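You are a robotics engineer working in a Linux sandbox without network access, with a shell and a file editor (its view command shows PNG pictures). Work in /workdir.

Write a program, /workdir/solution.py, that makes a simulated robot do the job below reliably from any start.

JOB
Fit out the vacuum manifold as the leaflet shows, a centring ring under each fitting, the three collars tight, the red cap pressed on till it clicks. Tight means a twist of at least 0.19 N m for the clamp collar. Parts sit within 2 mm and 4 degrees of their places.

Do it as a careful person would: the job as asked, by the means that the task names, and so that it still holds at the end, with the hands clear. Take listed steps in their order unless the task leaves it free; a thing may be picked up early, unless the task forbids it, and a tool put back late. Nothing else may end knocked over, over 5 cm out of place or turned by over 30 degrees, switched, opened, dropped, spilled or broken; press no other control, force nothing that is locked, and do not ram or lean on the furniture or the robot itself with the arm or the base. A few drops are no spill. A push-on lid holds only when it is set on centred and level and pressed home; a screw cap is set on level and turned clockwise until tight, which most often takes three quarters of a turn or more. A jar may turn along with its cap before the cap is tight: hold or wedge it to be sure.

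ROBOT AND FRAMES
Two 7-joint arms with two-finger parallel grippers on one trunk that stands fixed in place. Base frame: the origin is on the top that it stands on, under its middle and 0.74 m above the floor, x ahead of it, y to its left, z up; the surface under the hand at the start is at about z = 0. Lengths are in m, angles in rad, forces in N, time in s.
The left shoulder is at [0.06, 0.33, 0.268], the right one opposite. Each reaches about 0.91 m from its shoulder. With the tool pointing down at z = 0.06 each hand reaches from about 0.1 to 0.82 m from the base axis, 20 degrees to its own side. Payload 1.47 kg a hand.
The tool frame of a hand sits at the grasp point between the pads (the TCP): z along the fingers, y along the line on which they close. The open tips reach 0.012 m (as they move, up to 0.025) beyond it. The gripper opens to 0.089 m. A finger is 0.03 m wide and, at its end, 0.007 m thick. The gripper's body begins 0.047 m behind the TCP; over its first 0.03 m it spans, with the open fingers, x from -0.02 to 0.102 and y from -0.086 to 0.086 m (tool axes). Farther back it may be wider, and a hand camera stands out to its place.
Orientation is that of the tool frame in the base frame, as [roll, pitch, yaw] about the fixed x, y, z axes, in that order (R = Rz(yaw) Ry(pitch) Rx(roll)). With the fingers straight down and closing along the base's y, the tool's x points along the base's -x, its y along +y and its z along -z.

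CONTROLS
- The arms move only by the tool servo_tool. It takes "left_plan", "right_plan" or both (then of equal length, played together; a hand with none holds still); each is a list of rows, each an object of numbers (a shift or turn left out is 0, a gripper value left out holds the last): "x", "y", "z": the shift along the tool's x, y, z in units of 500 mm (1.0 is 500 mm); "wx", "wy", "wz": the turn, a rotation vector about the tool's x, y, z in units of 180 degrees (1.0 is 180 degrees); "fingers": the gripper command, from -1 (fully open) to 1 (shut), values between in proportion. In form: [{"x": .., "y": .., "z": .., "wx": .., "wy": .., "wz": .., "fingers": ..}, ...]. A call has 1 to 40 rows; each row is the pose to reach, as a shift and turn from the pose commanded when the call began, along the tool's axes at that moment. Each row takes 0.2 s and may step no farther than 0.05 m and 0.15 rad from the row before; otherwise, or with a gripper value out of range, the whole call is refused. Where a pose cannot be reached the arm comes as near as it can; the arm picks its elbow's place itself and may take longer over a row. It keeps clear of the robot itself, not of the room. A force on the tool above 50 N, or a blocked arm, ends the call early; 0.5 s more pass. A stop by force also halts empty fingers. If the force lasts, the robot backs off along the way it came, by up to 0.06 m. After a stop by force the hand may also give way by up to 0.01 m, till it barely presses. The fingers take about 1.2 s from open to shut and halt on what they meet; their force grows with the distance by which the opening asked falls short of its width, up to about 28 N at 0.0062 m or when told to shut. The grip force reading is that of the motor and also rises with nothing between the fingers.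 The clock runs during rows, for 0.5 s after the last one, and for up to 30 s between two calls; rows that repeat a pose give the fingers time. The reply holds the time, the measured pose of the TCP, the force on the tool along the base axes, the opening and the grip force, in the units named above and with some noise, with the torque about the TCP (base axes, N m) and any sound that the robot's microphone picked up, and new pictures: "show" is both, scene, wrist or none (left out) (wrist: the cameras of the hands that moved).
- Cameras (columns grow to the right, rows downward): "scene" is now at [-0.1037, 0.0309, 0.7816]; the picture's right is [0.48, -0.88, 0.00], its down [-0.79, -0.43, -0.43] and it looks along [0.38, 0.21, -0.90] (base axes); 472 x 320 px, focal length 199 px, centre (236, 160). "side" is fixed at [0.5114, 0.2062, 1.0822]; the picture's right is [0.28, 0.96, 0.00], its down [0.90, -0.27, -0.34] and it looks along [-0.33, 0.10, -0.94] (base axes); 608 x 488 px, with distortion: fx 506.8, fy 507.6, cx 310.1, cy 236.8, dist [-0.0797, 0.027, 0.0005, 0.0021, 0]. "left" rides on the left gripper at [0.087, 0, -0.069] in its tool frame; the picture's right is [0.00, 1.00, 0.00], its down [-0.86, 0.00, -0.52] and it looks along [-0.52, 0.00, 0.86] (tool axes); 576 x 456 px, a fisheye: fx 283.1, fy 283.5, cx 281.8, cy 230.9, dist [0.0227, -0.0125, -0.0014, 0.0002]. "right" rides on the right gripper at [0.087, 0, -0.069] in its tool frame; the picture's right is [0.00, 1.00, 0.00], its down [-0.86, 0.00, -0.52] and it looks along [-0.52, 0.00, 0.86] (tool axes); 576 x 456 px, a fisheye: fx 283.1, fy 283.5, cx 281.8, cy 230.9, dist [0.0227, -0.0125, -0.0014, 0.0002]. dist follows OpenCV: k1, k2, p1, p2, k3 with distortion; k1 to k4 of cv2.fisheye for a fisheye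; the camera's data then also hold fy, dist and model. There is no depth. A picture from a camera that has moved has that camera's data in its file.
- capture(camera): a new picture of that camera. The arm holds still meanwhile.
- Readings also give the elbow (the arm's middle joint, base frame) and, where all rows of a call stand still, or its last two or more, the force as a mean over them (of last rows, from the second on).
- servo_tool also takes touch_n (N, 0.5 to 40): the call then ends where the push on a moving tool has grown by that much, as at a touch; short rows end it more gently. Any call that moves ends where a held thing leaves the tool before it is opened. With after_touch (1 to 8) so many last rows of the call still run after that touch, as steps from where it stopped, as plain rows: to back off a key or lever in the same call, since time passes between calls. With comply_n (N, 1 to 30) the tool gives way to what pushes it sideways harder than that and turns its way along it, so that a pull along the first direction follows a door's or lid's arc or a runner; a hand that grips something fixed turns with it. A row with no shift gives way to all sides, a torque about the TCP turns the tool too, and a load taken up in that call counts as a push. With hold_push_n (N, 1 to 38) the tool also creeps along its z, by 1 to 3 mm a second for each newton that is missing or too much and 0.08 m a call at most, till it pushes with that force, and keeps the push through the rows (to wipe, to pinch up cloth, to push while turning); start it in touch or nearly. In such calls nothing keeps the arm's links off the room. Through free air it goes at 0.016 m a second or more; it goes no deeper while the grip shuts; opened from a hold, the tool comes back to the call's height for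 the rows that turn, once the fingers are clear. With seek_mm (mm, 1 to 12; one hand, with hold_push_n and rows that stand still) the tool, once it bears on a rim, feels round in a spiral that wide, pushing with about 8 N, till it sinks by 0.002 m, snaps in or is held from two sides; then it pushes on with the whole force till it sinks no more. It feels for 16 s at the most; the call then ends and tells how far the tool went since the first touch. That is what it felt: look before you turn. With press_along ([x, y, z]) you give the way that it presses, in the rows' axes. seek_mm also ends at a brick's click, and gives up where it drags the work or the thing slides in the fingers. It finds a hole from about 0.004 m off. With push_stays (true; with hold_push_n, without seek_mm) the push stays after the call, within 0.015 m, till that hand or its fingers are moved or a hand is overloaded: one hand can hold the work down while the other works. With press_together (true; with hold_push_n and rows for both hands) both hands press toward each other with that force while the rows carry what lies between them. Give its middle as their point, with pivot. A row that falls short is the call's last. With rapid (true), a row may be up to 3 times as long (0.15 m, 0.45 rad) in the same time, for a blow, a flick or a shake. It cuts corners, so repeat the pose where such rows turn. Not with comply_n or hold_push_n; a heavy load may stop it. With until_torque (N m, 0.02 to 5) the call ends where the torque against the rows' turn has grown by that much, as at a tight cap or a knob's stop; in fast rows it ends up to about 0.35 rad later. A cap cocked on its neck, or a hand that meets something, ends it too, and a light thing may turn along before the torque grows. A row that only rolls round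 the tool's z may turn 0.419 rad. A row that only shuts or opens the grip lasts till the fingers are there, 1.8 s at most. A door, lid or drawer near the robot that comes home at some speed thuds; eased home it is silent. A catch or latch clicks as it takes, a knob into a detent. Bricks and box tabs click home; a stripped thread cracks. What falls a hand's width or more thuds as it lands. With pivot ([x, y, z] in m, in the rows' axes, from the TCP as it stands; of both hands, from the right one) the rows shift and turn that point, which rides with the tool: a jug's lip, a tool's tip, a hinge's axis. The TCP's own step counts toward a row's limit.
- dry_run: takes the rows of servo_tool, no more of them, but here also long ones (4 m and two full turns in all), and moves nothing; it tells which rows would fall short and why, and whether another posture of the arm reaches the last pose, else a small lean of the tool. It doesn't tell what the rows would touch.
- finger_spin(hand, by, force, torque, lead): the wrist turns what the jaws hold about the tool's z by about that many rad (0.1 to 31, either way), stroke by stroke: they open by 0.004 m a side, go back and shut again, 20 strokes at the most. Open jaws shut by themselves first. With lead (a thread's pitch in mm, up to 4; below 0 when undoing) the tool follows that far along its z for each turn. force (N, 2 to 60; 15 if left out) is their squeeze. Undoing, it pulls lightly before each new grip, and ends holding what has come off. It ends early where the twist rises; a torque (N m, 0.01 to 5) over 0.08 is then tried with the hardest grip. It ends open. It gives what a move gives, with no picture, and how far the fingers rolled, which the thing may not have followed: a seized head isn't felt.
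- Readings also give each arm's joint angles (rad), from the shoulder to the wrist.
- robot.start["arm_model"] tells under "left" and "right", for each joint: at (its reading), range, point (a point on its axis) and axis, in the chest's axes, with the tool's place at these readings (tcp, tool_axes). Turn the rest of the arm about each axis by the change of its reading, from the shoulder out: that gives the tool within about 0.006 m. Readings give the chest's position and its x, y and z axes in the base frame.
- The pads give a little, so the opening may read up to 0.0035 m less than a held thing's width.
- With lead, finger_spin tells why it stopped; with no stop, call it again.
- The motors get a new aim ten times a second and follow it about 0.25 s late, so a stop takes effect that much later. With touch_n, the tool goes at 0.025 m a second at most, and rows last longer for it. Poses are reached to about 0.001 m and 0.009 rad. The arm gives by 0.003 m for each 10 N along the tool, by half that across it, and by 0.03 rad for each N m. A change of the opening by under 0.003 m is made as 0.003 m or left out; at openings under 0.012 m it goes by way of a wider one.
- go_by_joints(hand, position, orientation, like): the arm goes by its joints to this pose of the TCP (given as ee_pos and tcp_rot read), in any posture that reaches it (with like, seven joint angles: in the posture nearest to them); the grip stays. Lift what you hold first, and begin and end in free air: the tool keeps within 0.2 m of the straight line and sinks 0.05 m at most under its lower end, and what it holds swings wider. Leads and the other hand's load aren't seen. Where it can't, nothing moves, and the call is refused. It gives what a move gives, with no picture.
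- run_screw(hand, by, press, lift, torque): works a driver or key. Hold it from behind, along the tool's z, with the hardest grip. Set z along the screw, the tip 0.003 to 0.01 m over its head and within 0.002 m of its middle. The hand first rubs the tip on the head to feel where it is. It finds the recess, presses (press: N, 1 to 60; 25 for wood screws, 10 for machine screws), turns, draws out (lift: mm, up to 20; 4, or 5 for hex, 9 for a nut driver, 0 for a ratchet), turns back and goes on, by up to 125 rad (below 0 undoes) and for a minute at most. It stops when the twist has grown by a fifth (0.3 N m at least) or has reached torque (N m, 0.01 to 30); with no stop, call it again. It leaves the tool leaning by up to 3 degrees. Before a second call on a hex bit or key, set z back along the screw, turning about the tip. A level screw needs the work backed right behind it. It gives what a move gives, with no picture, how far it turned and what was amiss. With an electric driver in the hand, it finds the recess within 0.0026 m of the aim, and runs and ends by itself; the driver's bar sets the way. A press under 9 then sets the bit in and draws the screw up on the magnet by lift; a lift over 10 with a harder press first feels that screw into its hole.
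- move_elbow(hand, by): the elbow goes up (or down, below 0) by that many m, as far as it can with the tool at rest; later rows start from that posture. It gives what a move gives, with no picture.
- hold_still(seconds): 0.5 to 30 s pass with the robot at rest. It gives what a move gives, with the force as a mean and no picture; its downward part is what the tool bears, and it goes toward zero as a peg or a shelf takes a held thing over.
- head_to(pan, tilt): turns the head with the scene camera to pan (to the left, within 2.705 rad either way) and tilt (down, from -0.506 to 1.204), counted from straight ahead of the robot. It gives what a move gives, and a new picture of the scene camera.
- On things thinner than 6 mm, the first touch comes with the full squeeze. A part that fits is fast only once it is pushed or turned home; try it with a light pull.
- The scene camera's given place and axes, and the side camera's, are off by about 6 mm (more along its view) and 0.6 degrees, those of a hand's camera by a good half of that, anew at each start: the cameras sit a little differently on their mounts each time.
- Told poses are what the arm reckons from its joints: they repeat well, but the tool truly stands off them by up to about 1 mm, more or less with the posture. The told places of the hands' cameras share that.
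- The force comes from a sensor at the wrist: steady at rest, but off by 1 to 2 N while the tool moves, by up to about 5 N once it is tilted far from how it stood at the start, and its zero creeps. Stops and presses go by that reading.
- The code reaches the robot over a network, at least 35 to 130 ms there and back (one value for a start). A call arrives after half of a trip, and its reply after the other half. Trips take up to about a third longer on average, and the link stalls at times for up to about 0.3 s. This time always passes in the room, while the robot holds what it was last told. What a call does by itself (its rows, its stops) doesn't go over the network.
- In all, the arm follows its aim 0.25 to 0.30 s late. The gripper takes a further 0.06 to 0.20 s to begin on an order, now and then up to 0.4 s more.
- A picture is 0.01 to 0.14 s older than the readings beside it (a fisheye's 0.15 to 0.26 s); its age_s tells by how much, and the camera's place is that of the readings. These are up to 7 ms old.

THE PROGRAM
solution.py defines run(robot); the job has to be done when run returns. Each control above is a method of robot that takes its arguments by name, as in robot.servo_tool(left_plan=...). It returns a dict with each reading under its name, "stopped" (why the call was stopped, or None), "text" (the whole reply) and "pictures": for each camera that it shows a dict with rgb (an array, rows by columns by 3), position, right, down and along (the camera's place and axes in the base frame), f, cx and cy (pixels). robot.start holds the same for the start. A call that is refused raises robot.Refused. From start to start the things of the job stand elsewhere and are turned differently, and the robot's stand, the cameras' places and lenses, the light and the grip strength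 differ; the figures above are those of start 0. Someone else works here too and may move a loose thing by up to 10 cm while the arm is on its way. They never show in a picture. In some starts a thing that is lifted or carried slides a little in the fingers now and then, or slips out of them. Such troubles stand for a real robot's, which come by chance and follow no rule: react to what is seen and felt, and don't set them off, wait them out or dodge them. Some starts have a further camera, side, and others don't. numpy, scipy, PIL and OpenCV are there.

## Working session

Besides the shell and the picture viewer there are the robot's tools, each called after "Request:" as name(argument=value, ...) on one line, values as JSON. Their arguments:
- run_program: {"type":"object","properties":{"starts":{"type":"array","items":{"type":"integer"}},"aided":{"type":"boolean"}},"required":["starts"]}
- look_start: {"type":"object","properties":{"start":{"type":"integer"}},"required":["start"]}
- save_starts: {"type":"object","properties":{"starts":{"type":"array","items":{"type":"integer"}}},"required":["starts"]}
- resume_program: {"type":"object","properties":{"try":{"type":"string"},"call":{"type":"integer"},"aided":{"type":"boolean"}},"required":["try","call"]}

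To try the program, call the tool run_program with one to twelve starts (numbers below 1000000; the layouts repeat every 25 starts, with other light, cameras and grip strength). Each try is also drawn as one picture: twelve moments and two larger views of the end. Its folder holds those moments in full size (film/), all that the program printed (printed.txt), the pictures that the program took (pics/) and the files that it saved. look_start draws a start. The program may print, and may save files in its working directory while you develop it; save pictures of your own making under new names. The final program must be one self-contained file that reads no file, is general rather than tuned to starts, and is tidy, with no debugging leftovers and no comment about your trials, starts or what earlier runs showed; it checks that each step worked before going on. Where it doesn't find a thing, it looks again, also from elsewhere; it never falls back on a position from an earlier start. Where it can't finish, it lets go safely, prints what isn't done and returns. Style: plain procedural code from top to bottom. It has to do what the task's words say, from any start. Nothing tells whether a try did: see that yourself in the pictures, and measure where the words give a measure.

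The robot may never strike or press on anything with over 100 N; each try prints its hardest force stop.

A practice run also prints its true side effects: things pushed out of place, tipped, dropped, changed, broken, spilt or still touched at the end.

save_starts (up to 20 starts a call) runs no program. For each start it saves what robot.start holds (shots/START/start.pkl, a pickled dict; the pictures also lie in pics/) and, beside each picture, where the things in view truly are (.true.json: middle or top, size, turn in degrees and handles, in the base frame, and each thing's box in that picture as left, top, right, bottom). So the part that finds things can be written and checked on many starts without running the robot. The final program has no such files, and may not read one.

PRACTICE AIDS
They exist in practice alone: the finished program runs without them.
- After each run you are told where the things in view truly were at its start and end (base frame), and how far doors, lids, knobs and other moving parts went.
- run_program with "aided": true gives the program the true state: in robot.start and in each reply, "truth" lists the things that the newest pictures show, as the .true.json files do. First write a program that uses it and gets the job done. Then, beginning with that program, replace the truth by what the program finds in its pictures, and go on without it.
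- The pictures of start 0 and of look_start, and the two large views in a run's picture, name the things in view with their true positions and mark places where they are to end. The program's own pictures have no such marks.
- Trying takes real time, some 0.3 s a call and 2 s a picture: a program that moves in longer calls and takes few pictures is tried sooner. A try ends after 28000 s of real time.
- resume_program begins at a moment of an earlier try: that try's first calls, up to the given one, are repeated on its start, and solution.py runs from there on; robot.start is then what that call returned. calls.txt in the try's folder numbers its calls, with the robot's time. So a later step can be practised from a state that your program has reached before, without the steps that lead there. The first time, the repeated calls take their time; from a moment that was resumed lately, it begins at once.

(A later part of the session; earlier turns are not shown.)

```bash
cd /workdir && cat src/e_room.py src/f_find.py
```

```text
# ---------------------------------------------------------------- getting about

PORT_TOP = 0.074
WORK_AREA = np.array([[-0.58, -0.30], [0.58, 0.36]])
BACK_LIMIT = 0.47
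CLUTTER_TOP = 0.07
SWINGS = np.linspace(-2.8, 2.8, 15)
YAWS = np.arange(24) * np.pi / 12


def block(pose, low, high):
    """The six planes of a box that is given in the frame (x, y, yaw) of a thing on the table."""
    axes, origin = rot_z(pose[2]).T, pose * [1, 1, 0]
    return np.vstack([np.c_[axes, axes @ origin + high], np.c_[-axes, -(axes @ origin + low)]])


def port_place(manifold, port):
    return placed(np.array([[(port - 1) * PITCH, 0, BORE_Z]]), manifold)[0]


def part_balls(kind, foot, axis, around=6):
    """Balls (x, y, z, radius) that cover a part."""
    shape, balls = SHAPES[kind], []
    for z in np.linspace(0.006, shape.height - 0.004, 1 + int(shape.height / 0.018)):
        radius = max(r for r, top in shape.steps if top > z - 0.005)
        ring = rot_z(np.arange(around) * 2 * np.pi / around) @ [max(radius - 0.007, 0), 0, z]
        balls.append(np.c_[foot + ring @ axes_along(axis).T, np.full(around, 0.008)])
    return np.vstack(balls)


def room_for(job, hand, without=(), cluttered=False):
    """What an arm has to keep clear of, with the other arm as a bare column; cluttered fills the table."""
    face = unit(np.cross(LEAFLET[1] - LEAFLET[0], LEAFLET[3] - LEAFLET[0])) @ rot_z(job.leaflet[2]).T
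    solids = [np.vstack([block(job.leaflet, [-0.225, -0.012, -1], [0.225, 0.21, 0.275]),
                         np.append(face, face[:2] @ job.leaflet[:2] + 0.012)]),
              block(job.manifold, [-2, BACK_LIMIT, -1], [2, 2, 2]),
              block(job.manifold, [-0.156, -0.057, -1], [0.156, 0.037, 0.008])]
    if cluttered:
        solids.append(block(job.manifold, [-2, -2, -1], [2, 2, CLUTTER_TOP]))
    elif job.stand is not None:
        solids.append(block(job.stand, [-0.102, -0.03, -1], [0.102, 0.03, PEG_Z - 0.005]))
    posts = [(*port_place(job.manifold, port)[:2], 0.021, PORT_TOP) for port in range(3) if port not in without]
    capsules = [(*placed(np.array([[-0.12, 0, 0.036], [0.12, 0, 0.036]]), job.manifold), 0.021)]
    for part in job.parts:
        shape = SHAPES[part.kind]
        if part.foot is None or part in without:
            continue
        if part.axis[2] < 0.9:
            capsules += [(ball[:3], ball[:3], ball[3]) for ball in part_balls(part.kind, part.foot, part.axis)]
        else:
            posts += [(*part.foot[:2], radius, part.foot[2] + top) for radius, top in shape.steps]
    column = SHOULDER[OTHER[hand]] + np.arange(-0.2, 0.61, 0.05)[:, None] * UP
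    return {"posts": posts, "capsules": capsules, "solids": solids, "other arm": (column, np.where(column[:, 2] < 0.2, 0.03, 0.065))}


def beside_other_arm(job, hand, room):
    centres, radii, _ = body_balls(OTHER[hand], reading(job, OTHER[hand], "joint angles"), reading(job, OTHER[hand], "width"))
    return {**room, "other arm": (centres[0], radii)}


def ranked_postures(job, hand, pose, room, width, load=None, margin=0.004):
    """Postures for a tool pose that keep a margin to everything, the best first, with their costs."""
    joints = postures(hand, *pose, count=60)
    costs = awkwardness(joints) + 0.02 * norm(joints - reading(job, hand, "joint angles")) ** 2
    costs = costs + sum(2 * np.exp(-(norm(joints - failed) / 0.6) ** 2) for failed in job.shunned)
    joints, costs = joints[np.argsort(costs)[:40]], np.sort(costs)[:40]
    if not len(joints) or clearance(hand, joints[:1], room, width, load, hand_only=True)[0] < margin:
        return joints[:0], costs[:0]
    gaps = clearance(hand, joints, room, width, load)
    costs = costs + 60 * np.maximum(0, 0.02 - gaps)
    ranks = [k for k in np.argsort(costs) if gaps[k] >= margin]
    return joints[ranks], costs[ranks]


def drive(job, hand, goal):
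    """Take an arm to a posture on a free way; where none is found, it first goes back the way it came."""
    room = beside_other_arm(job, hand, room_for(job, hand, cluttered=True))
    body = (room, reading(job, hand, "width"), job.grip[hand] and job.grip[hand].balls, job.rng)
    way = [reading(job, hand, "joint angles")]
    path = joint_path(hand, way[0], goal, *body)
    if path is None and job.trail[hand]:
        for earlier in job.trail[hand][-2::-1]:
            way += joint_path(hand, way[-1], earlier, *body) or []
        path = joint_path(hand, way[-1], goal, *body)
        note("<<retrace", path is not None, ">>")
    if path is None:
        raise Setback(f"no free way for the {hand} arm")
    job.trail[hand] = way + path
    for start, end in zip(way + path, (way + path)[1:]):
        go_by_joints(job, hand, start, end)


def parked_choice(job, hand, needed):
    """The upright posture of an arm that leaves most room for these postures of the other, and that room."""
    now = reading(job, hand, "joint angles")
    choices = np.tile(PARKED, (len(SWINGS) + 1, 1))
    choices[:, 0], choices[:, 6] = np.append(now[0], SWINGS), now[6] if job.parked[hand] else now[6] / 2
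    centres, radii, _ = body_balls(OTHER[hand], needed, FULL_WIDTH)
    room = room_for(job, hand)
    room["other arm"] = (centres.reshape(-1, 3), np.tile(radii, len(centres)))
    gaps = clearance(hand, choices, room, FULL_WIDTH)
    best = np.argmax(np.minimum(gaps, 0.025) - 0.001 * np.abs(choices[:, 0] - now[0]))
    return choices[best], gaps[best]


def park(job, hand, needed=()):
    """Stand an arm upright, swung away from where the other arm is and needs to go."""
    joints, gap = parked_choice(job, hand, np.vstack([reading(job, OTHER[hand], "joint angles"), *needed]))
    if gap < 0:
        joints, _ = parked_choice(job, hand, needed)
        park(job, OTHER[hand], [joints])
    if norm(joints - reading(job, hand, "joint angles")) > 0.1:
        drive(job, hand, joints)
    job.parked[hand] = True


def travel(job, hand, goal, later=()):
    job.last_goal = goal
    park(job, OTHER[hand], [goal, *later])
    job.parked[hand] = False
    drive(job, hand, goal)


def viewpoint(job, hand, target, distance, yaws, slant):
    """The cheapest posture from which the hand's camera has a free look at a point, with its cost."""
    room = room_for(job, hand, cluttered=True)
    best = (np.inf, None)
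    for yaw in yaws:
        axes = pointing_down(yaw)
        eye = target - distance * axes @ [-np.sin(slant), 0, np.cos(slant)]
        sight = np.linspace(target + 0.03 * unit(eye - target), eye, 25)
        if min(gap_to_trunk(sight[1:]).min() - 0.01, gap_to_things(sight, {**room, "posts": [], "solids": room["solids"][:1]}).min()) < 0:
            continue
        joints, costs = ranked_postures(job, hand, (eye - axes @ CAMERA_AT, axes), room, FULL_WIDTH, margin=0.015)
        if len(joints) and costs[0] < best[0] and parked_choice(job, OTHER[hand], joints[:1])[1] > 0.005:
            best = (costs[0], joints[0])
    return best


def look_from(job, hand, joints):
    """The hand's picture from a posture, or None if the arm does not get there."""
    try:
        travel(job, hand, joints)
    except Setback:
        note("<<no view>>")
        job.shunned.append(joints)
        return None
    if reading(job, hand, "width") < FULL_WIDTH - 0.005:
        set_opening(job, hand, FULL_WIDTH)
    return look(job, hand)


def calibrate(job, hand):
    """Look at the bores from all sides, and from that find how the camera sits and where the manifold is."""
    middle = port_place(job.manifold, 1)
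    stations = [viewpoint(job, hand, middle, distance, yaw + np.array([-0.25, 0, 0.25]), slant)[1]
                for yaw, (distance, slant) in zip(np.arange(8) * np.pi / 4, itertools.cycle([(0.16, 0.5), (0.27, 0.3)]))]
    stations = sorted((joints for joints in stations if joints is not None), key=lambda joints: joints[6])
    views = list(filter(None, (look_from(job, hand, joints) for joints in stations)))
    solve_mount(job, hand, views)
    return views


def solve_mount(job, hand, views):
    guess = np.concatenate([job.mount_error[hand], job.manifold])

    def misses(values):
        pixels = [project(remounted(view, values[:6]), port_place(values[6:], port)) - pixel for view, port, pixel in seen]
        return np.concatenate(pixels + [values[:6] / [0.01, 0.01, 0.01, 0.02, 0.02, 0.02]])

    for reach in (0.028, 0.004, 0.002):
        seen = []
        for view, port in itertools.product(views, range(3)):
            score, centre = fit_outline(remounted(view, guess[:6]), "port", port_place(guess[6:], port), reach=reach)
            if score > 0.4:
                seen.append((view, port, project(view, centre)))
        if len(seen) < 8:
            raise Setback(f"the {hand} camera does not make out the ports")
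        guess = least_squares(misses, guess, loss="cauchy", f_scale=max(0.5, reach * 150), x_scale=0.001).x
    if np.median(np.abs(misses(guess))) > 0.8:
        raise Setback(f"the {hand} camera's views of the ports disagree")
    job.mount_error[hand], job.manifold, job.manifold_for[hand] = guess[:6], guess[6:], guess[6:]


# ---------------------------------------------------------------- finding the parts

KIT = ["collar"] * 3 + ["gauge", "valve", "cap"] + ["ring"] * 3 + ["nozzle"]
# The least clue and the least match of the outline with which a part counts as found.
LEAST = {"ring": (0.3, 0.38), "gauge": (0.25, 0.25), "valve": (0.2, 0.25), "nozzle": (0.03, 0.26),
         "collar": (0.45, 0.28), "cap": (0.45, 0.3)}
GRID_STEP = 0.003


class Part:
    """A part's kind, the middle of its foot (None while it is held or lost), its axis, and the port it sits on."""

    def __init__(self, kind):
        self.kind, self.foot, self.axis, self.port = kind, None, UP, None
        self.fallen = self.fast = False


def work_grid(job, step=GRID_STEP):
    lines = (np.arange(low, high, step) for low, high in WORK_AREA.T)
    cells = np.stack(np.meshgrid(*lines, 0.0, indexing="ij"), -1)[:, :, 0]
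    return placed(cells.reshape(-1, 3), job.manifold).reshape(cells.shape)


def free_table(job, points, without=(), height=0.007):
    """How far places on the table are from the furniture, the robot's trunk and the known parts."""
    room = room_for(job, "left", list(without) + [0, 1, 2] + [part for part in job.parts if part.port is not None])
    room["solids"] = room["solids"][:3]
    points = points * [1, 1, 0] + height * UP
    return np.minimum(gap_to_things(points, room), gap_to_trunk(points))


def best_apart(found):
    found.sort(key=lambda sighting: -sighting[0])
    return [(match, foot) for k, (match, foot) in enumerate(found) if all(norm(foot - better) > 0.03 for _, better in found[:k])]


def sightings(job, views, kind, grid, without=()):
    """Places (match, foot) on a grid where pictures may show a standing part of this kind, the likeliest first."""
    free = free_table(job, grid, without) > SHAPES[kind].radius - 0.006
    found = []
    for level in (PEG_Z, 0.0) if kind == "ring" else (0.0,):
        clues = clue_map(views, kind, grid + (level + CLUES[kind][1]) * UP, GRID_STEP) * free
        cells = peaks(clues * (clues > LEAST[kind][0]), 7, 20 if kind == "nozzle" else 5)
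        found += [confirm(views, kind, foot + level * UP, reach=0.012) for foot in grid[cells]]
    return best_apart(found)


def fallen_sightings(job, views, kind, grid, promise):
    """Places (match, middle) where pictures may show a part of this kind in any pose, the likeliest first."""
    views, free = [mask_parts(job, view) for view in views], free_table(job, grid, height=0.012) > 0.004
    if job.stand is not None and kind == "nozzle":
        free = free * np.where(gap_to_capsule(grid, *placed(PEGS, job.stand), 0.025) < 0, 0.4, 1)
    clues = np.max([clue_map(views, kind, grid + height * UP, GRID_STEP) for height in (0.016, CLUES[kind][1])], 0)
    found = []
    for spot in grid[peaks(clues * free * (clues > 0.35 * LEAST[kind][0]) * promise ** 0.25, 11, 8 if kind == "nozzle" else 3)]:
        view = max(views, key=lambda view: weight_of(view, spot + 0.02 * UP))
        match, foot, axis = pose_in([view], kind, spot, 0.04)
        found.append((match, (foot + axis * SHAPES[kind].height / 2) * [1, 1, 0]))
    return best_apart(found)


def note_stand(job):
    rings = np.array([part.foot for part in job.parts if part.kind == "ring" and part.foot[2] > 0.01])
    if len(rings) == 3:
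        along = np.linalg.svd(rings - rings.mean(0))[2][0]
        job.stand = np.append(rings.mean(0)[:2], np.arctan2(along[1], along[0]))


def look_at(job, target, distance, yaws=YAWS[::2], slants=(0.3, 0.7)):
    """A picture of a place from whichever hand gets there best, or None."""
    options = []
    for rank, (stretch, slant) in enumerate(itertools.product((1.0, 1.35), slants)):
        if min([np.inf] + [option[0] for option in options]) > 3 + rank:
            for hand in HANDS:
                cost, joints = viewpoint(job, hand, target, stretch * distance, yaws, slant)
                options.append((cost + rank, hand, joints))
    _, hand, joints = min(options, key=lambda option: option[0])
    view = None if joints is None else look_from(job, hand, joints)
    return view and mask_furniture(job, view)


def mask_parts(job, view):
    """Let the loose parts whose places are known hide what lies behind them."""
    balls = [part_balls(part.kind, part.foot, part.axis, around=12) for part in job.parts if part.foot is not None and part.port is None]
    return hidden_by(view, np.vstack(balls)) if balls else view


def look_round(job, spot, earlier):
    """A close picture of a spot from a side well away from those of earlier pictures, or None."""
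    apart = np.min([np.full(len(YAWS), np.pi)] + [np.abs(wrap(YAWS - np.arctan2(*(spot - view.place)[1::-1]))) for view in earlier], 0)
    for least in (2.2, 1.3, 0.7):
        view = look_at(job, spot, 0.19, YAWS[apart > least][::2], (0.45, 0.2))
        if view:
            return mask_parts(job, view)
    return None


def inspect(job, part, spot):
    """Fit a part near a spot in two close pictures, and take it as found if a third one bears that out."""
    kind, least, views = part.kind, LEAST[part.kind][1], []
    for _ in range(2):
        views += filter(None, [look_round(job, spot + 0.01 * UP, views)])
    if not views:
        return
    match, foot, axis = pose_in(views, kind, spot, 0.04)
    note("inspect %.2f/%d" % (match, len(views)), 1000 * foot, 10 * axis)
    middle = foot + axis * SHAPES[kind].height / 2
    if match < 0.85 * least or foot[2] < rest_height(kind, axis) - 0.008 or free_table(job, middle, height=middle[2]) < 0:
        return
    witness = look_round(job, middle, views)
    if witness and share_shown(witness, kind, foot, axis) > 0.5:
        note("witness %.2f" % fit_outline(witness, kind, foot, axis, reach=0.004)[0])
        if fit_outline(witness, kind, foot, axis, reach=0.004)[0] < 0.7 * least:
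            return
        match, foot, axis = best_pose(views + [witness], kind, [(middle, axis)])
    else:
        least += 0.05
    raised = foot[2] - rest_height(kind, axis)
    note("%.2f %.1f" % (match, 1000 * raised))
    if match > least and raised > -0.005:
        part.foot, part.axis, part.fallen = foot - raised * (raised < 0.0025) * UP, axis, False


def lost_parts(job):
    return [part for part in job.parts if part.foot is None]


def take_stock(job, views, grid, promise, thorough):
    """Accept the missing parts that pictures show well; gives (part, spot) for those that need a closer look."""
    hunches = []
    for kind in dict.fromkeys(part.kind for part in lost_parts(job)):
        lost = [part for part in lost_parts(job) if part.kind == kind]
        if thorough or any(part.fallen for part in lost):
            hunches += [(lost[0], spot) for match, spot in fallen_sightings(job, views, kind, grid, promise) if match > 0.2]
            continue
        for match, foot in sightings(job, views, kind, grid):
            if lost and match > LEAST[kind][1] and max(weight_of(view, foot + 0.02 * UP) for view in views) > 0.35:
                lost[0].axis, lost.pop(0).foot = UP, foot
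            elif lost and match > 0.17:
                hunches.append((lost[0], foot * [1, 1, 0]))
    return hunches


def search(job, views, near=None):
    """Look about till no part is missing: near a place at first, if one is given, or else over the whole table."""
    grid = work_grid(job)
    promise = 1.0 if near is None else 0.03 + np.exp(-(norm(grid - near * [1, 1, 0]) / 0.12) ** 2)
    promise = promise * (free_table(job, grid, height=0.012) > 0.004)
    followed = []
    for count in range(20):
        seen = sum((weight_of(view, grid + 0.02 * UP) for view in views), np.zeros(grid.shape[:2]))
        need = ring_mean(promise * np.exp(-seen / 0.4), 0, 0.05, GRID_STEP) * (promise > 0)
        if views and (near is not None or count > 5 or need.max() < 0.5):
            hunches = take_stock(job, views, grid, promise, count > 10)
            for part, spot in [hunch for hunch in hunches if all(norm(hunch[1] - old) > 0.025 for old in followed)][:2]:
                if part.foot is None:
                    followed.append(spot)
                    inspect(job, part, spot)
            if not lost_parts(job):
                return
        target = grid[np.unravel_index(need.argmax(), need.shape)]
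        promise = promise * (1 - 0.9 * np.exp(-(norm(grid - target) / 0.06) ** 2))
        views = views + list(filter(None, [look_at(job, target, 0.3)]))
    raise Setback("not found: " + ", ".join(part.kind for part in lost_parts(job)))


def refit(view, part):
    """Fit a part again in a close picture, also at other heights or upside down; gives the match, foot and axis."""
    match, foot = fit_outline(view, part.kind, part.foot, part.axis, reach=0.012)
    best = (match, foot, part.axis)
    if part.kind == "ring" and part.axis[2] == 1 and part.foot[2] < 0.03:
        for level in (0.0, PEG_Z):
            match, foot = fit_outline(view, "ring", np.append(part.foot[:2], level), reach=0.018)
            best = (match, foot, UP) if match > best[0] + 0.03 else best
    if part.kind in ("cap", "collar") and abs(part.axis[2]) == 1:
        middle = foot + part.axis * SHAPES[part.kind].height / 2
        shifts = level_grid((0, 0), 0.0016, 0.0004).reshape(-1, 3)
        upright, inverted = (evidence(view, part.kind, middle, axis, shifts).max() for axis in (UP, -UP))
        axis = -UP if inverted > 1.25 * max(upright, 1) else UP
        best = (match, middle - axis * SHAPES[part.kind].height / 2, axis)
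    return best


def recheck(job, view, target):
    """Find a part and its neighbours again in a close picture; True if all still stand as they stood."""
    loose = [part for part in job.parts if part.port is None]
    before = {part: part.foot for part in loose}
    unsure = [part for part in loose if part is not target
              and fit_outline(view, part.kind, part.foot, part.axis)[0] < 0.75 * LEAST[part.kind][1]]
    match, foot, axis = refit(view, target)
    note("hover %.2f" % match, 1000 * (foot - target.foot))
    if match > 0.85 * LEAST[target.kind][1]:
        target.foot, target.axis = foot, axis
    else:
        target.foot = None
    grid = level_grid(before[target], 0.13, GRID_STEP)
    for kind in dict.fromkeys(part.kind for part in unsure):
        for match, foot in sightings(job, [view], kind, grid, unsure):
            movers = [part for part in unsure if part.kind == kind and norm(part.foot - foot) < 0.13]
            if movers and match > LEAST[kind][1] + 0.06 and (target.foot is not None or kind != target.kind):
                part = min(movers, key=lambda mover: norm(mover.foot - foot))
                part.foot, part.axis = foot, UP
                unsure.remove(part)
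    if target.foot is None:
        search(job, [view], before[target])
        return False
    return all(norm(part.foot - before[part]) < 0.007 for part in loose)


def find_furniture(job):
    """Find the manifold and the leaflet with the head's camera, turning the head and the arms if need be."""
    pan, tilt = job.state["head pan, tilt"]
    views = []
    for more_pan, swing in itertools.product((0.0, -0.5, 0.5), (0.0, 0.9)):
        if views:
            order(job, "head_to", pan=float(pan + more_pan), tilt=float(tilt))
            for hand in HANDS if swing else ():
                joints = reading(job, hand, "joint angles")
                go_by_joints(job, hand, joints, np.append(joints[0] - swing * np.sign(joints[0]), joints[1:]))
        views.append(look(job, "scene"))
        sure, job.manifold = max(map(find_manifold, views), key=lambda found: found[0])
        if sure > 0.9:
            sure, job.leaflet = max((find_leaflet([view], job.manifold) for view in views), key=lambda found: found[0])
            if sure > 0.45:
                return
    raise Setback("the manifold and the leaflet were not found")
```

```bash
cd /workdir && cat src/g_plan.py src/h_hand.py
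```

```text
# ---------------------------------------------------------------- planning a transfer

# How each part is taken: height of the finger tips over its foot, its width there, and where to hold it when it lies.
HOLD = {"ring": (0.002, 0.035, 0.005), "gauge": (0.036, 0.030, 0.05), "valve": (0.035, 0.0267, 0.046),
        "nozzle": (0.010, 0.0245, 0.026), "collar": (0.009, 0.0534, 0.016), "cap": (0.005, 0.021, 0.016)}
# Height of each part's foot when it is let go on a port.
SEAT_Z = {"ring": 0.072, "gauge": 0.078, "valve": 0.078, "nozzle": 0.078, "collar": 0.0735, "cap": 0.1155}
FITTINGS = ("gauge", "valve", "nozzle")
LEANS = (0.0, 0.25, -0.25, 0.5, -0.5, 0.8, -0.8)
LEAN_RANGE = (-0.55, 1.15)
# How far from upright a part may be let go and still drop on to its foot.
RIGHTS_ITSELF = {"ring": 1.0, "gauge": 0.3, "valve": 0.35, "nozzle": 0.45, "collar": 0.7, "cap": 0.4}


def on_its_head(part):
    return part.axis[2] < -0.66


def hold_of(part):
    """A part's width between the fingers, and how far over its foot they take it; a fitting on its head goes by its flange."""
    if not on_its_head(part):
        return HOLD[part.kind][1:]
    return 2 * SHAPES[part.kind].radius, 0.002 if part.kind in FITTINGS else SHAPES[part.kind].height / 2


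def grip_at(part, foot, axis, lean):
    """A part in the hand: its foot, axis and covering balls in the tool's frame, and the lean to set it down with."""
    return SimpleNamespace(part=part, foot=foot, axis=axis, lean=lean, width=hold_of(part)[0],
                           balls=part_balls(part.kind, foot, axis))


def usual_grip(part, lean):
    height, width, _ = HOLD[part.kind]
    axis = UP @ pointing_down(0, lean)
    return grip_at(part, tip_reach(width) * UP - (height + 0.009 * abs(np.sin(lean))) * axis, axis, lean)


def way_out(job, hand, pose, shifts, room, width, load):
    """The best posture for a pose from which the tool can go straight by one of some shifts."""
    joints, costs = (found[:4] for found in ranked_postures(job, hand, pose, room, width, margin=job.margin))
    for shift in shifts if len(joints) else ():
        passed, reached = follow(hand, joints, pose[0] + shift, pose[1])
        gaps = clearance(hand, passed.reshape(-1, 7), room, width, load).reshape(len(passed), -1)
        for k in np.flatnonzero(reached & (gaps.min(0) > job.margin - 0.002) & (gaps[-1] > 0.008)):
            return SimpleNamespace(cost=costs[k] + 40 * np.maximum(0, 0.02 - gaps[:, k]).mean(), hand=hand, axes=pose[1],
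                                   shift=shift, near=joints[k], above=passed[-1, k])
    return None


def best_way(job, hand, grip, foot, attitudes, rise, without, taking):
    """The best way for a hand, in one of some attitudes, to take a part whose foot is here or to set it here."""
    room, ways = room_for(job, hand, without), []
    for axes in attitudes:
        shifts = [axes[:, 2] * rise / axes[2, 2], rise * UP] if taking and -0.99 < axes[2, 2] < -0.6 else [rise * UP]
        ways.append(way_out(job, hand, (foot - axes @ grip.foot, axes), shifts, room, grip.width + job.slack,
                            grip.balls if taking else None))
    ways = [way for way in ways if way and clearance(hand, way.near, room, grip.width, hand_only=True)[0] > -0.001]
    for way in sorted(ways, key=lambda way: way.cost)[:6]:
        if parked_choice(job, OTHER[hand], [way.near, way.above])[1] > 0.003:
            way.grip, way.foot = grip, foot
            return way
    return None


def stack_on(job, port):
    return [part for part in job.parts if part.port == port]


def stack_top(job, port):
    return max([PORT_TOP] + [part.foot[2] + SHAPES[part.kind].height for part in stack_on(job, port)])


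def port_under(job, foot):
    return next((port for port in range(3) if norm((foot - port_place(job.manifold, port))[:2]) < 0.02 and foot[2] > 0.05), None)


def way_over_port(job, hand, grip, foot, attitudes, port):
    without = [port, grip.part] + [part for part in stack_on(job, port) if grip.part.kind != "collar" or part.kind == "ring"]
    return best_way(job, hand, grip, foot, attitudes, max(max(stack_top(job, port) + 0.05, 0.165) - foot[2], 0.06), without, False)


def way_to_port(job, hand, grip, port):
    foot = np.append(port_place(job.manifold, port)[:2], SEAT_Z[grip.part.kind])
    return way_over_port(job, hand, grip, foot, pointing_down(YAWS, grip.lean), port)


def way_to_part(job, hand, grip, attitudes):
    part = grip.part
    if port_under(job, part.foot) is not None:
        return way_over_port(job, hand, grip, part.foot, attitudes, port_under(job, part.foot))
    lowest = part.foot[2] - rest_height(part.kind, part.axis)
    return best_way(job, hand, grip, part.foot, attitudes, max(0.1 - lowest, 0.08), [part], True)


def way_to_table(job, hand, grip, near):
    """A way to set a held part down on a free stretch of the table."""
    spots = work_grid(job, 0.04)[4:-3, 2:-2].reshape(-1, 3)
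    room = np.minimum(free_table(job, spots, [grip.part]), 0.11)
    ranks = np.argsort(norm(spots - near * [1, 1, 0]) - 8 * room + (spots[:, 0] < 0.15))
    height = rest_height(grip.part.kind, pointing_down(0, grip.lean) @ grip.axis) + 0.003
    for spot in spots[ranks[room[ranks] > 0.045][:24:3]]:
        way = best_way(job, hand, grip, spot + height * UP, pointing_down(YAWS[::2], grip.lean), 0.11, [grip.part], False)
        if way and way.cost < 6:
            return way
    return None


def plan_transfer(job, part, port):
    """The ways to a standing part and on to its port, with the hand and lean that suit both best."""
    best = (np.inf, None)
    for lean, hand in itertools.product(LEANS, HANDS):
        toll, grip = abs(lean) * (24 if part.kind == "ring" else 12), usual_grip(part, lean)
        way = toll < best[0] and way_to_part(job, hand, grip, pointing_down(YAWS, lean))
        if way and toll + way.cost < best[0]:
            onward = way_to_port(job, hand, grip, port)
            if onward and toll + way.cost + onward.cost < best[0]:
                best = (toll + way.cost + onward.cost, (way, onward))
    return best[1]


def flange_in_the_way(grip):
    """Whether the fingers would close on a fitting's flange instead of its body."""
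    if SHAPES[grip.part.kind].radius < grip.width / 2 + 0.002:
        return False
    chord = grip.foot + 0.005 * grip.axis + np.linspace(-0.016, 0.016, 9)[:, None] * np.cross(grip.axis, [0, 1, 0])
    return ((np.abs(chord[:, 0]) < 0.016) & (chord[:, 2] < tip_reach(grip.width) + 0.001)).any()


def righting_grips(job, part):
    """(cost, grip, tool axes) for the holds on a part in any pose; those that let it be stood up cost least."""
    tilt, direction = np.arccos(part.axis[2]), np.arctan2(part.axis[1], part.axis[0])
    width, along = hold_of(part)
    height = rest_height(part.kind, part.axis) + along * part.axis[2]
    for side, lean in itertools.product((1, -1), (0.0, 0.25, -0.25, -0.45, -0.6, 0.6, 0.9, 1.1)):
        slant = wrap(lean - side * tilt)
        later = np.clip(slant, *LEAN_RANGE)
        if abs(slant - later) < RIGHTS_ITSELF[part.kind]:
            toll = 3 * abs(slant - later) / RIGHTS_ITSELF[part.kind]
        elif on_its_head(part) and abs(slant - later) < 1.85:
            later, toll = slant - np.sign(slant) * max(abs(slant - later), np.pi / 2), 8 * max(abs(slant - later) - np.pi / 2, 0)
        else:
            later, toll = np.clip(lean, *LEAN_RANGE), 12
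        axis = UP @ pointing_down(0, slant)
        attitudes = rot_z(direction) @ rot_y(tilt) @ pointing_down(YAWS, slant)
        for axes, offset in itertools.product(attitudes, (0.0, 0.008, -0.008)):
            sag = 0.013 * abs(axes[2, 0]) + offset * axes[2, 0] + abs(axes[2, 1]) * ((width + job.slack) / 2 + 0.003)
            deepest = min(0.008, (height - 0.002 - sag) / max(-axes[2, 2], 0.01))
            for depth in (deepest, deepest - 0.005) if axes[2, 2] < -0.4 and abs(axes[2, 1]) < 0.52 else ():
                grip = grip_at(part, [offset, 0, tip_reach(width) - depth] - along * axis, axis, later)
                if depth > -0.002 and not flange_in_the_way(grip):
                    yield toll + 3.3 * norm(axes[2, :2]) + 5 * abs(axes[2, 1]) + 250 * abs(offset) + 300 * (0.008 - depth), grip, axes


def plan_righting(job, part):
    """The ways to take a part in any pose and to set it on the table, as far upright as one turn allows."""
    best, onwards = (np.inf, None), {}
    for (toll, grip, axes), hand in itertools.product(sorted(righting_grips(job, part), key=lambda option: option[0]), HANDS):
        way = toll + 1.5 < best[0] and onwards.get((hand, grip.lean), True) and way_to_part(job, hand, grip, [axes])
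        if way and toll + way.cost < best[0]:
            onward = onwards[hand, grip.lean] = way_to_table(job, hand, grip, part.foot)
            best = (toll + way.cost, (way, onward)) if onward else best
    return best[1]


def plan_move(job, part, port):
    """The ways for a part's next move and whether that ends on its port; a tight squeeze is the last resort."""
    for job.margin, job.slack in ((0.004, 0.016), (0.001, 0.009)):
        ways = plan_transfer(job, part, port) if part.axis[2] == 1 and port is not None else None
        if ways:
            return *ways, True
        ways = plan_righting(job, part)
        if ways:
            return *ways, False
    return None


# ---------------------------------------------------------------- taking and setting down

TRIES_ROUND = [radius * rot_z(angle)[:, 0] for radius, first in ((0.0012, 0), (0.0024, 0.5))
               for angle in first + np.arange(6) * np.pi / 3]


def point_of(job, hand, local):
    place, axes = tool_pose(job, hand)
    return place + axes @ local


def bring(job, hand, local, target, **options):
    """Take a point that rides with the tool to a target, allowing for how far the arm falls short of its aim."""
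    return servo(job, hand, job.aim[hand][0] + target - point_of(job, hand, local), **options)


def shift_by(job, hand, shift, **options):
    return servo(job, hand, job.aim[hand][0] + shift, **options)


def rise(job, hand):
    """Go back up to where the hand began to come down."""
    if job.back_out[hand] is not None:
        servo(job, hand, job.back_out[hand], step=0.012)
        if norm(tool_pose(job, hand)[0] - job.back_out[hand]) > 0.01:
            servo(job, hand, job.back_out[hand], step=0.012)
    job.back_out[hand] = None


def holds(job, hand):
    return abs(reading(job, hand, "width") - job.grip[hand].width) < 0.006 and not job.let_slip


def check_held(job, hand):
    if not holds(job, hand):
        raise Setback(f"the {job.grip[hand].part.kind} slipped out of the fingers")


def take(job, way, onward):
    """Pick a part up. False if things are not as they were seen, so that another plan is needed."""
    hand, part, local = way.hand, way.grip.part, way.grip.foot
    travel(job, hand, way.above, [way.near, onward.above, onward.near])
    set_opening(job, hand, way.grip.width + job.slack)
    view = look(job, hand)
    if not recheck(job, view if port_under(job, part.foot) is not None else mask_furniture(job, view), part):
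        return False
    job.back_out[hand] = job.aim[hand][0]
    bring(job, hand, local, part.foot + way.shift)
    for target, step in ((part.foot + 0.008 * unit(way.shift), 0.005), (part.foot, 0.002)):
        bring(job, hand, local, target, step=step, touch_n=6)
        if norm(point_of(job, hand, local) - target) > 0.004:
            raise Setback(f"the fingers met something on their way to the {part.kind}")
    view = look(job, hand)
    here, nearby = (fit_outline(view, part.kind, part.foot, part.axis, reach)[0] for reach in (0.0025, 0.009))
    note("near %.2f/%.2f" % (here, nearby))
    if here < max(0.45 * LEAST[part.kind][1], 0.6 * nearby):
        raise Setback(f"the {part.kind} is not between the fingers")
    place, axes = tool_pose(job, hand)
    width = set_opening(job, hand, 0)
    if abs(width - way.grip.width) > 0.004:
        raise Setback(f"the fingers did not get the {part.kind}")
    job.grip[hand] = grip_at(part, (part.foot - place) @ axes * [1, 0, 1], way.grip.axis, way.grip.lean)
    part.foot, job.let_slip = None, False
    shift_by(job, hand, 0.007 * UP, step=0.004)
    check_held(job, hand)
    rise(job, hand)
    check_held(job, hand)
    return True


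def refit_grip(job, hand, view):
    """Allow for a part that has slid down in the fingers; one that has turned in them has to be taken anew."""
    grip, (place, axes) = job.grip[hand], tool_pose(job, hand)
    pads = (tip_reach(grip.width) - 0.004) * UP
    fits = []
    for tilt in (0, -0.1, 0.1, -0.2, 0.2, -0.35, 0.35):
        foot, axis = place + axes @ (pads + rot_y(tilt) @ (grip.foot - pads)), axes @ rot_y(tilt) @ grip.axis
        match, slid = fit_outline(view, grip.part.kind, foot - 0.006 * UP, axis, 0.011, np.array([UP, 0.2 * axes[:, 1]]))
        fits.append((match + 0.07 * (tilt == 0), tilt, slid - foot, (slid - place) @ axes, axis @ axes))
    match, tilt, slide, foot, axis = max(fits, key=lambda fit: fit[0])
    note("grip %.2f" % match, tilt or "", 1000 * slide[2:])
    if match > 0.25 and (tilt or abs(slide[2]) > 0.0012):
        job.grip[hand] = grip_at(grip.part, foot * [1, 0, 1], axis, grip.lean - tilt)
    if match > 0.25 and tilt:
        raise Setback(f"the {grip.part.kind} has turned in the fingers")


def seat_in(job, view, hand, port):
    """The middle of a port, measured on the topmost thing that the next part has to go over."""
    stack = sorted(stack_on(job, port), key=lambda part: part.foot[2] + SHAPES[part.kind].height)
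    kind, level = (stack[-1].kind, stack[-1].foot[2]) if stack else ("port", BORE_Z)
    kind = "clamped nozzle" if any(part.fast for part in stack) else kind
    guess = np.append(port_place(job.manifold_for[hand], port)[:2], level)
    grip, (place, axes) = job.grip[hand], tool_pose(job, hand)
    view = hidden_by(view, part_balls(grip.part.kind, place + axes @ grip.foot, axes @ grip.axis, around=18))
    shown = share_shown(view, kind, guess)
    match, foot = fit_outline(view, kind, guess, reach=0.004)
    note("seat %.2f/%.1f" % (match, shown), 1000 * (foot - guess)[:2])
    if shown > 0.4 and match > (0.27 if kind in ("port", "ring") else 0.19) and norm(foot - guess) < 0.003:
        return foot
    if shown < 0.4 or kind == "clamped nozzle" or kind not in ("port", "ring") and match > 0.13:
        return guess
    if stack:
        stack[-1].port = None
    raise Setback(f"port {port + 1} does not look as it should")


def lower_onto(job, hand, seat, free_to):
    """Lower the held part till it touches, and try round about if it stays high."""
    def touch_down(spot):
        bring(job, hand, job.grip[hand].foot, spot - 0.004 * UP, step=0.001, touch_n=3)
        check_held(job, hand)
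        note("touch", 1000 * (point_of(job, hand, job.grip[hand].foot) - seat))
        return point_of(job, hand, job.grip[hand].foot)[2] - seat[2]

    def move_over(spot, height, **options):
        bring(job, hand, job.grip[hand].foot, np.append(spot[:2], height), **options)
        check_held(job, hand)

    move_over(seat, point_of(job, hand, job.grip[hand].foot)[2])
    for step in (0.005, 0.002):
        move_over(seat, free_to, step=step, touch_n=6)
    tried = [(touch_down(seat), np.zeros(3))]
    if tried[0][0] > 0.0018:
        refit_grip(job, hand, look(job, hand))
        tried = [(point_of(job, hand, job.grip[hand].foot)[2] - seat[2], np.zeros(3))]
    for offset in TRIES_ROUND + [None]:
        if tried[-1][0] < max(0.0018, tried[0][0] - 0.002) and tried[-1][0] < 0.004:
            return
        offset = min(tried, key=lambda trial: trial[0] + 0.3 * norm(trial[1]))[1] if offset is None else offset
        shift_by(job, hand, 0.003 * UP)
        move_over(seat + offset, point_of(job, hand, job.grip[hand].foot)[2])
        tried.append((touch_down(seat + offset), offset))
    if tried[-1][0] > 0.007:
        raise Setback(f"the {job.grip[hand].part.kind} does not go down on its seat")


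def let_go(job, hand):
    grip, job.grip[hand] = job.grip[hand], None
    axis = tool_pose(job, hand)[1] @ grip.axis
    grip.part.foot, grip.part.axis = point_of(job, hand, grip.foot), UP if axis[2] > 0.97 else axis
    set_opening(job, hand, grip.width + job.slack)
    rise(job, hand)


def check_seated(job, hand, part, seat, port):
    view = look(job, hand)
    match, foot = fit_outline(view, part.kind, seat, reach=0.005)
    note("set %.2f" % match, 1000 * (foot - seat)[:2])
    if match < 0.75 * LEAST[part.kind][1] or norm(foot - seat) > 0.002:
        raise Setback(f"the {part.kind} does not sit right on port {port + 1}")
    part.foot, part.axis, part.port, part.fallen = foot, UP, port, False


def put_on(job, way, port):
    hand, part = way.hand, way.grip.part
    travel(job, hand, way.above, [way.near])
    check_held(job, hand)
    view = look(job, hand)
    refit_grip(job, hand, view)
    seat = np.append(seat_in(job, view, hand, port)[:2], SEAT_Z[part.kind])
    job.back_out[hand] = job.aim[hand][0]
    try:
        lower_onto(job, hand, seat, max(seat[2] + 0.009, stack_top(job, port) + (0.004 if part.kind == "cap" else -0.009)))
        let_go(job, hand)
    except Setback:
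        if holds(job, hand):
            raise
        free_hand(job, hand)
    check_seated(job, hand, part, seat, port)


def put_down(job, way):
    """Set the held part on the table; one that does not stand upright there will be looked for anew."""
    hand, part = way.hand, way.grip.part
    travel(job, hand, way.above, [way.near])
    job.back_out[hand] = job.aim[hand][0]
    for height, step, touch in ((0.012, 0.005, 6), (-0.004, 0.001, 3)):
        check_held(job, hand)
        bring(job, hand, job.grip[hand].foot, way.foot + height * UP, step=step, touch_n=touch)
    let_go(job, hand)
    job.last_seen = part.foot
    part.foot, part.fallen = (part.foot * [1, 1, 0], False) if part.axis[2] == 1 else (None, True)


def free_hand(job, hand):
    """Leave a hand empty and clear of the table: set down what it holds, or note where it lost it."""
    grip = job.grip[hand]
    if grip and not holds(job, hand):
        job.last_seen, grip.part.fallen, job.grip[hand] = tool_pose(job, hand)[0], True, None
    if not job.grip[hand] and job.back_out[hand] is not None:
        set_opening(job, hand, min(max(reading(job, hand, "width"), job.opened_to[hand]), FULL_WIDTH))
    rise(job, hand)
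    if job.grip[hand]:
        way = way_to_table(job, hand, grip, tool_pose(job, hand)[0])
        if not way:
            raise Setback(f"no room to set the {grip.part.kind} down")
        put_down(job, way)


def move_on(job, kind, port):
    """Bring a part of this kind to a port, or work towards that: stand it up, or clear away what hems it in."""
    if lost_parts(job):
        search(job, [], job.last_seen)
    loose = [part for part in job.parts if part.port is None]
    wanted = sorted((part for part in loose if part.kind == kind), key=lambda part: norm((part.foot - port_place(job.manifold, port))[:2]))
    neighbours = sorted((part for part in loose if part.kind != kind and norm(part.foot - wanted[0].foot) < 0.11),
                        key=lambda part: norm(part.foot - wanted[0].foot))
    plan = next(filter(None, (plan_move(job, part, port if part.kind == kind else None) for part in wanted + neighbours)), None)
    if not plan:
        job.last_seen, wanted[0].foot, wanted[0].fallen = wanted[0].foot, None, True
        raise Setback(f"no hand gets at the {kind}")
    way, onward, direct = plan
    note("%s%d %s c%.1f l%.2f>%.2f" % (way.grip.part.kind, port, way.hand[0], way.cost + onward.cost, np.arccos(-way.axes[2, 2]), way.grip.lean), "" if direct else "<<stage>>")
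    if take(job, way, onward):
        if direct:
            put_on(job, onward, port)
        else:
            put_down(job, onward)
```

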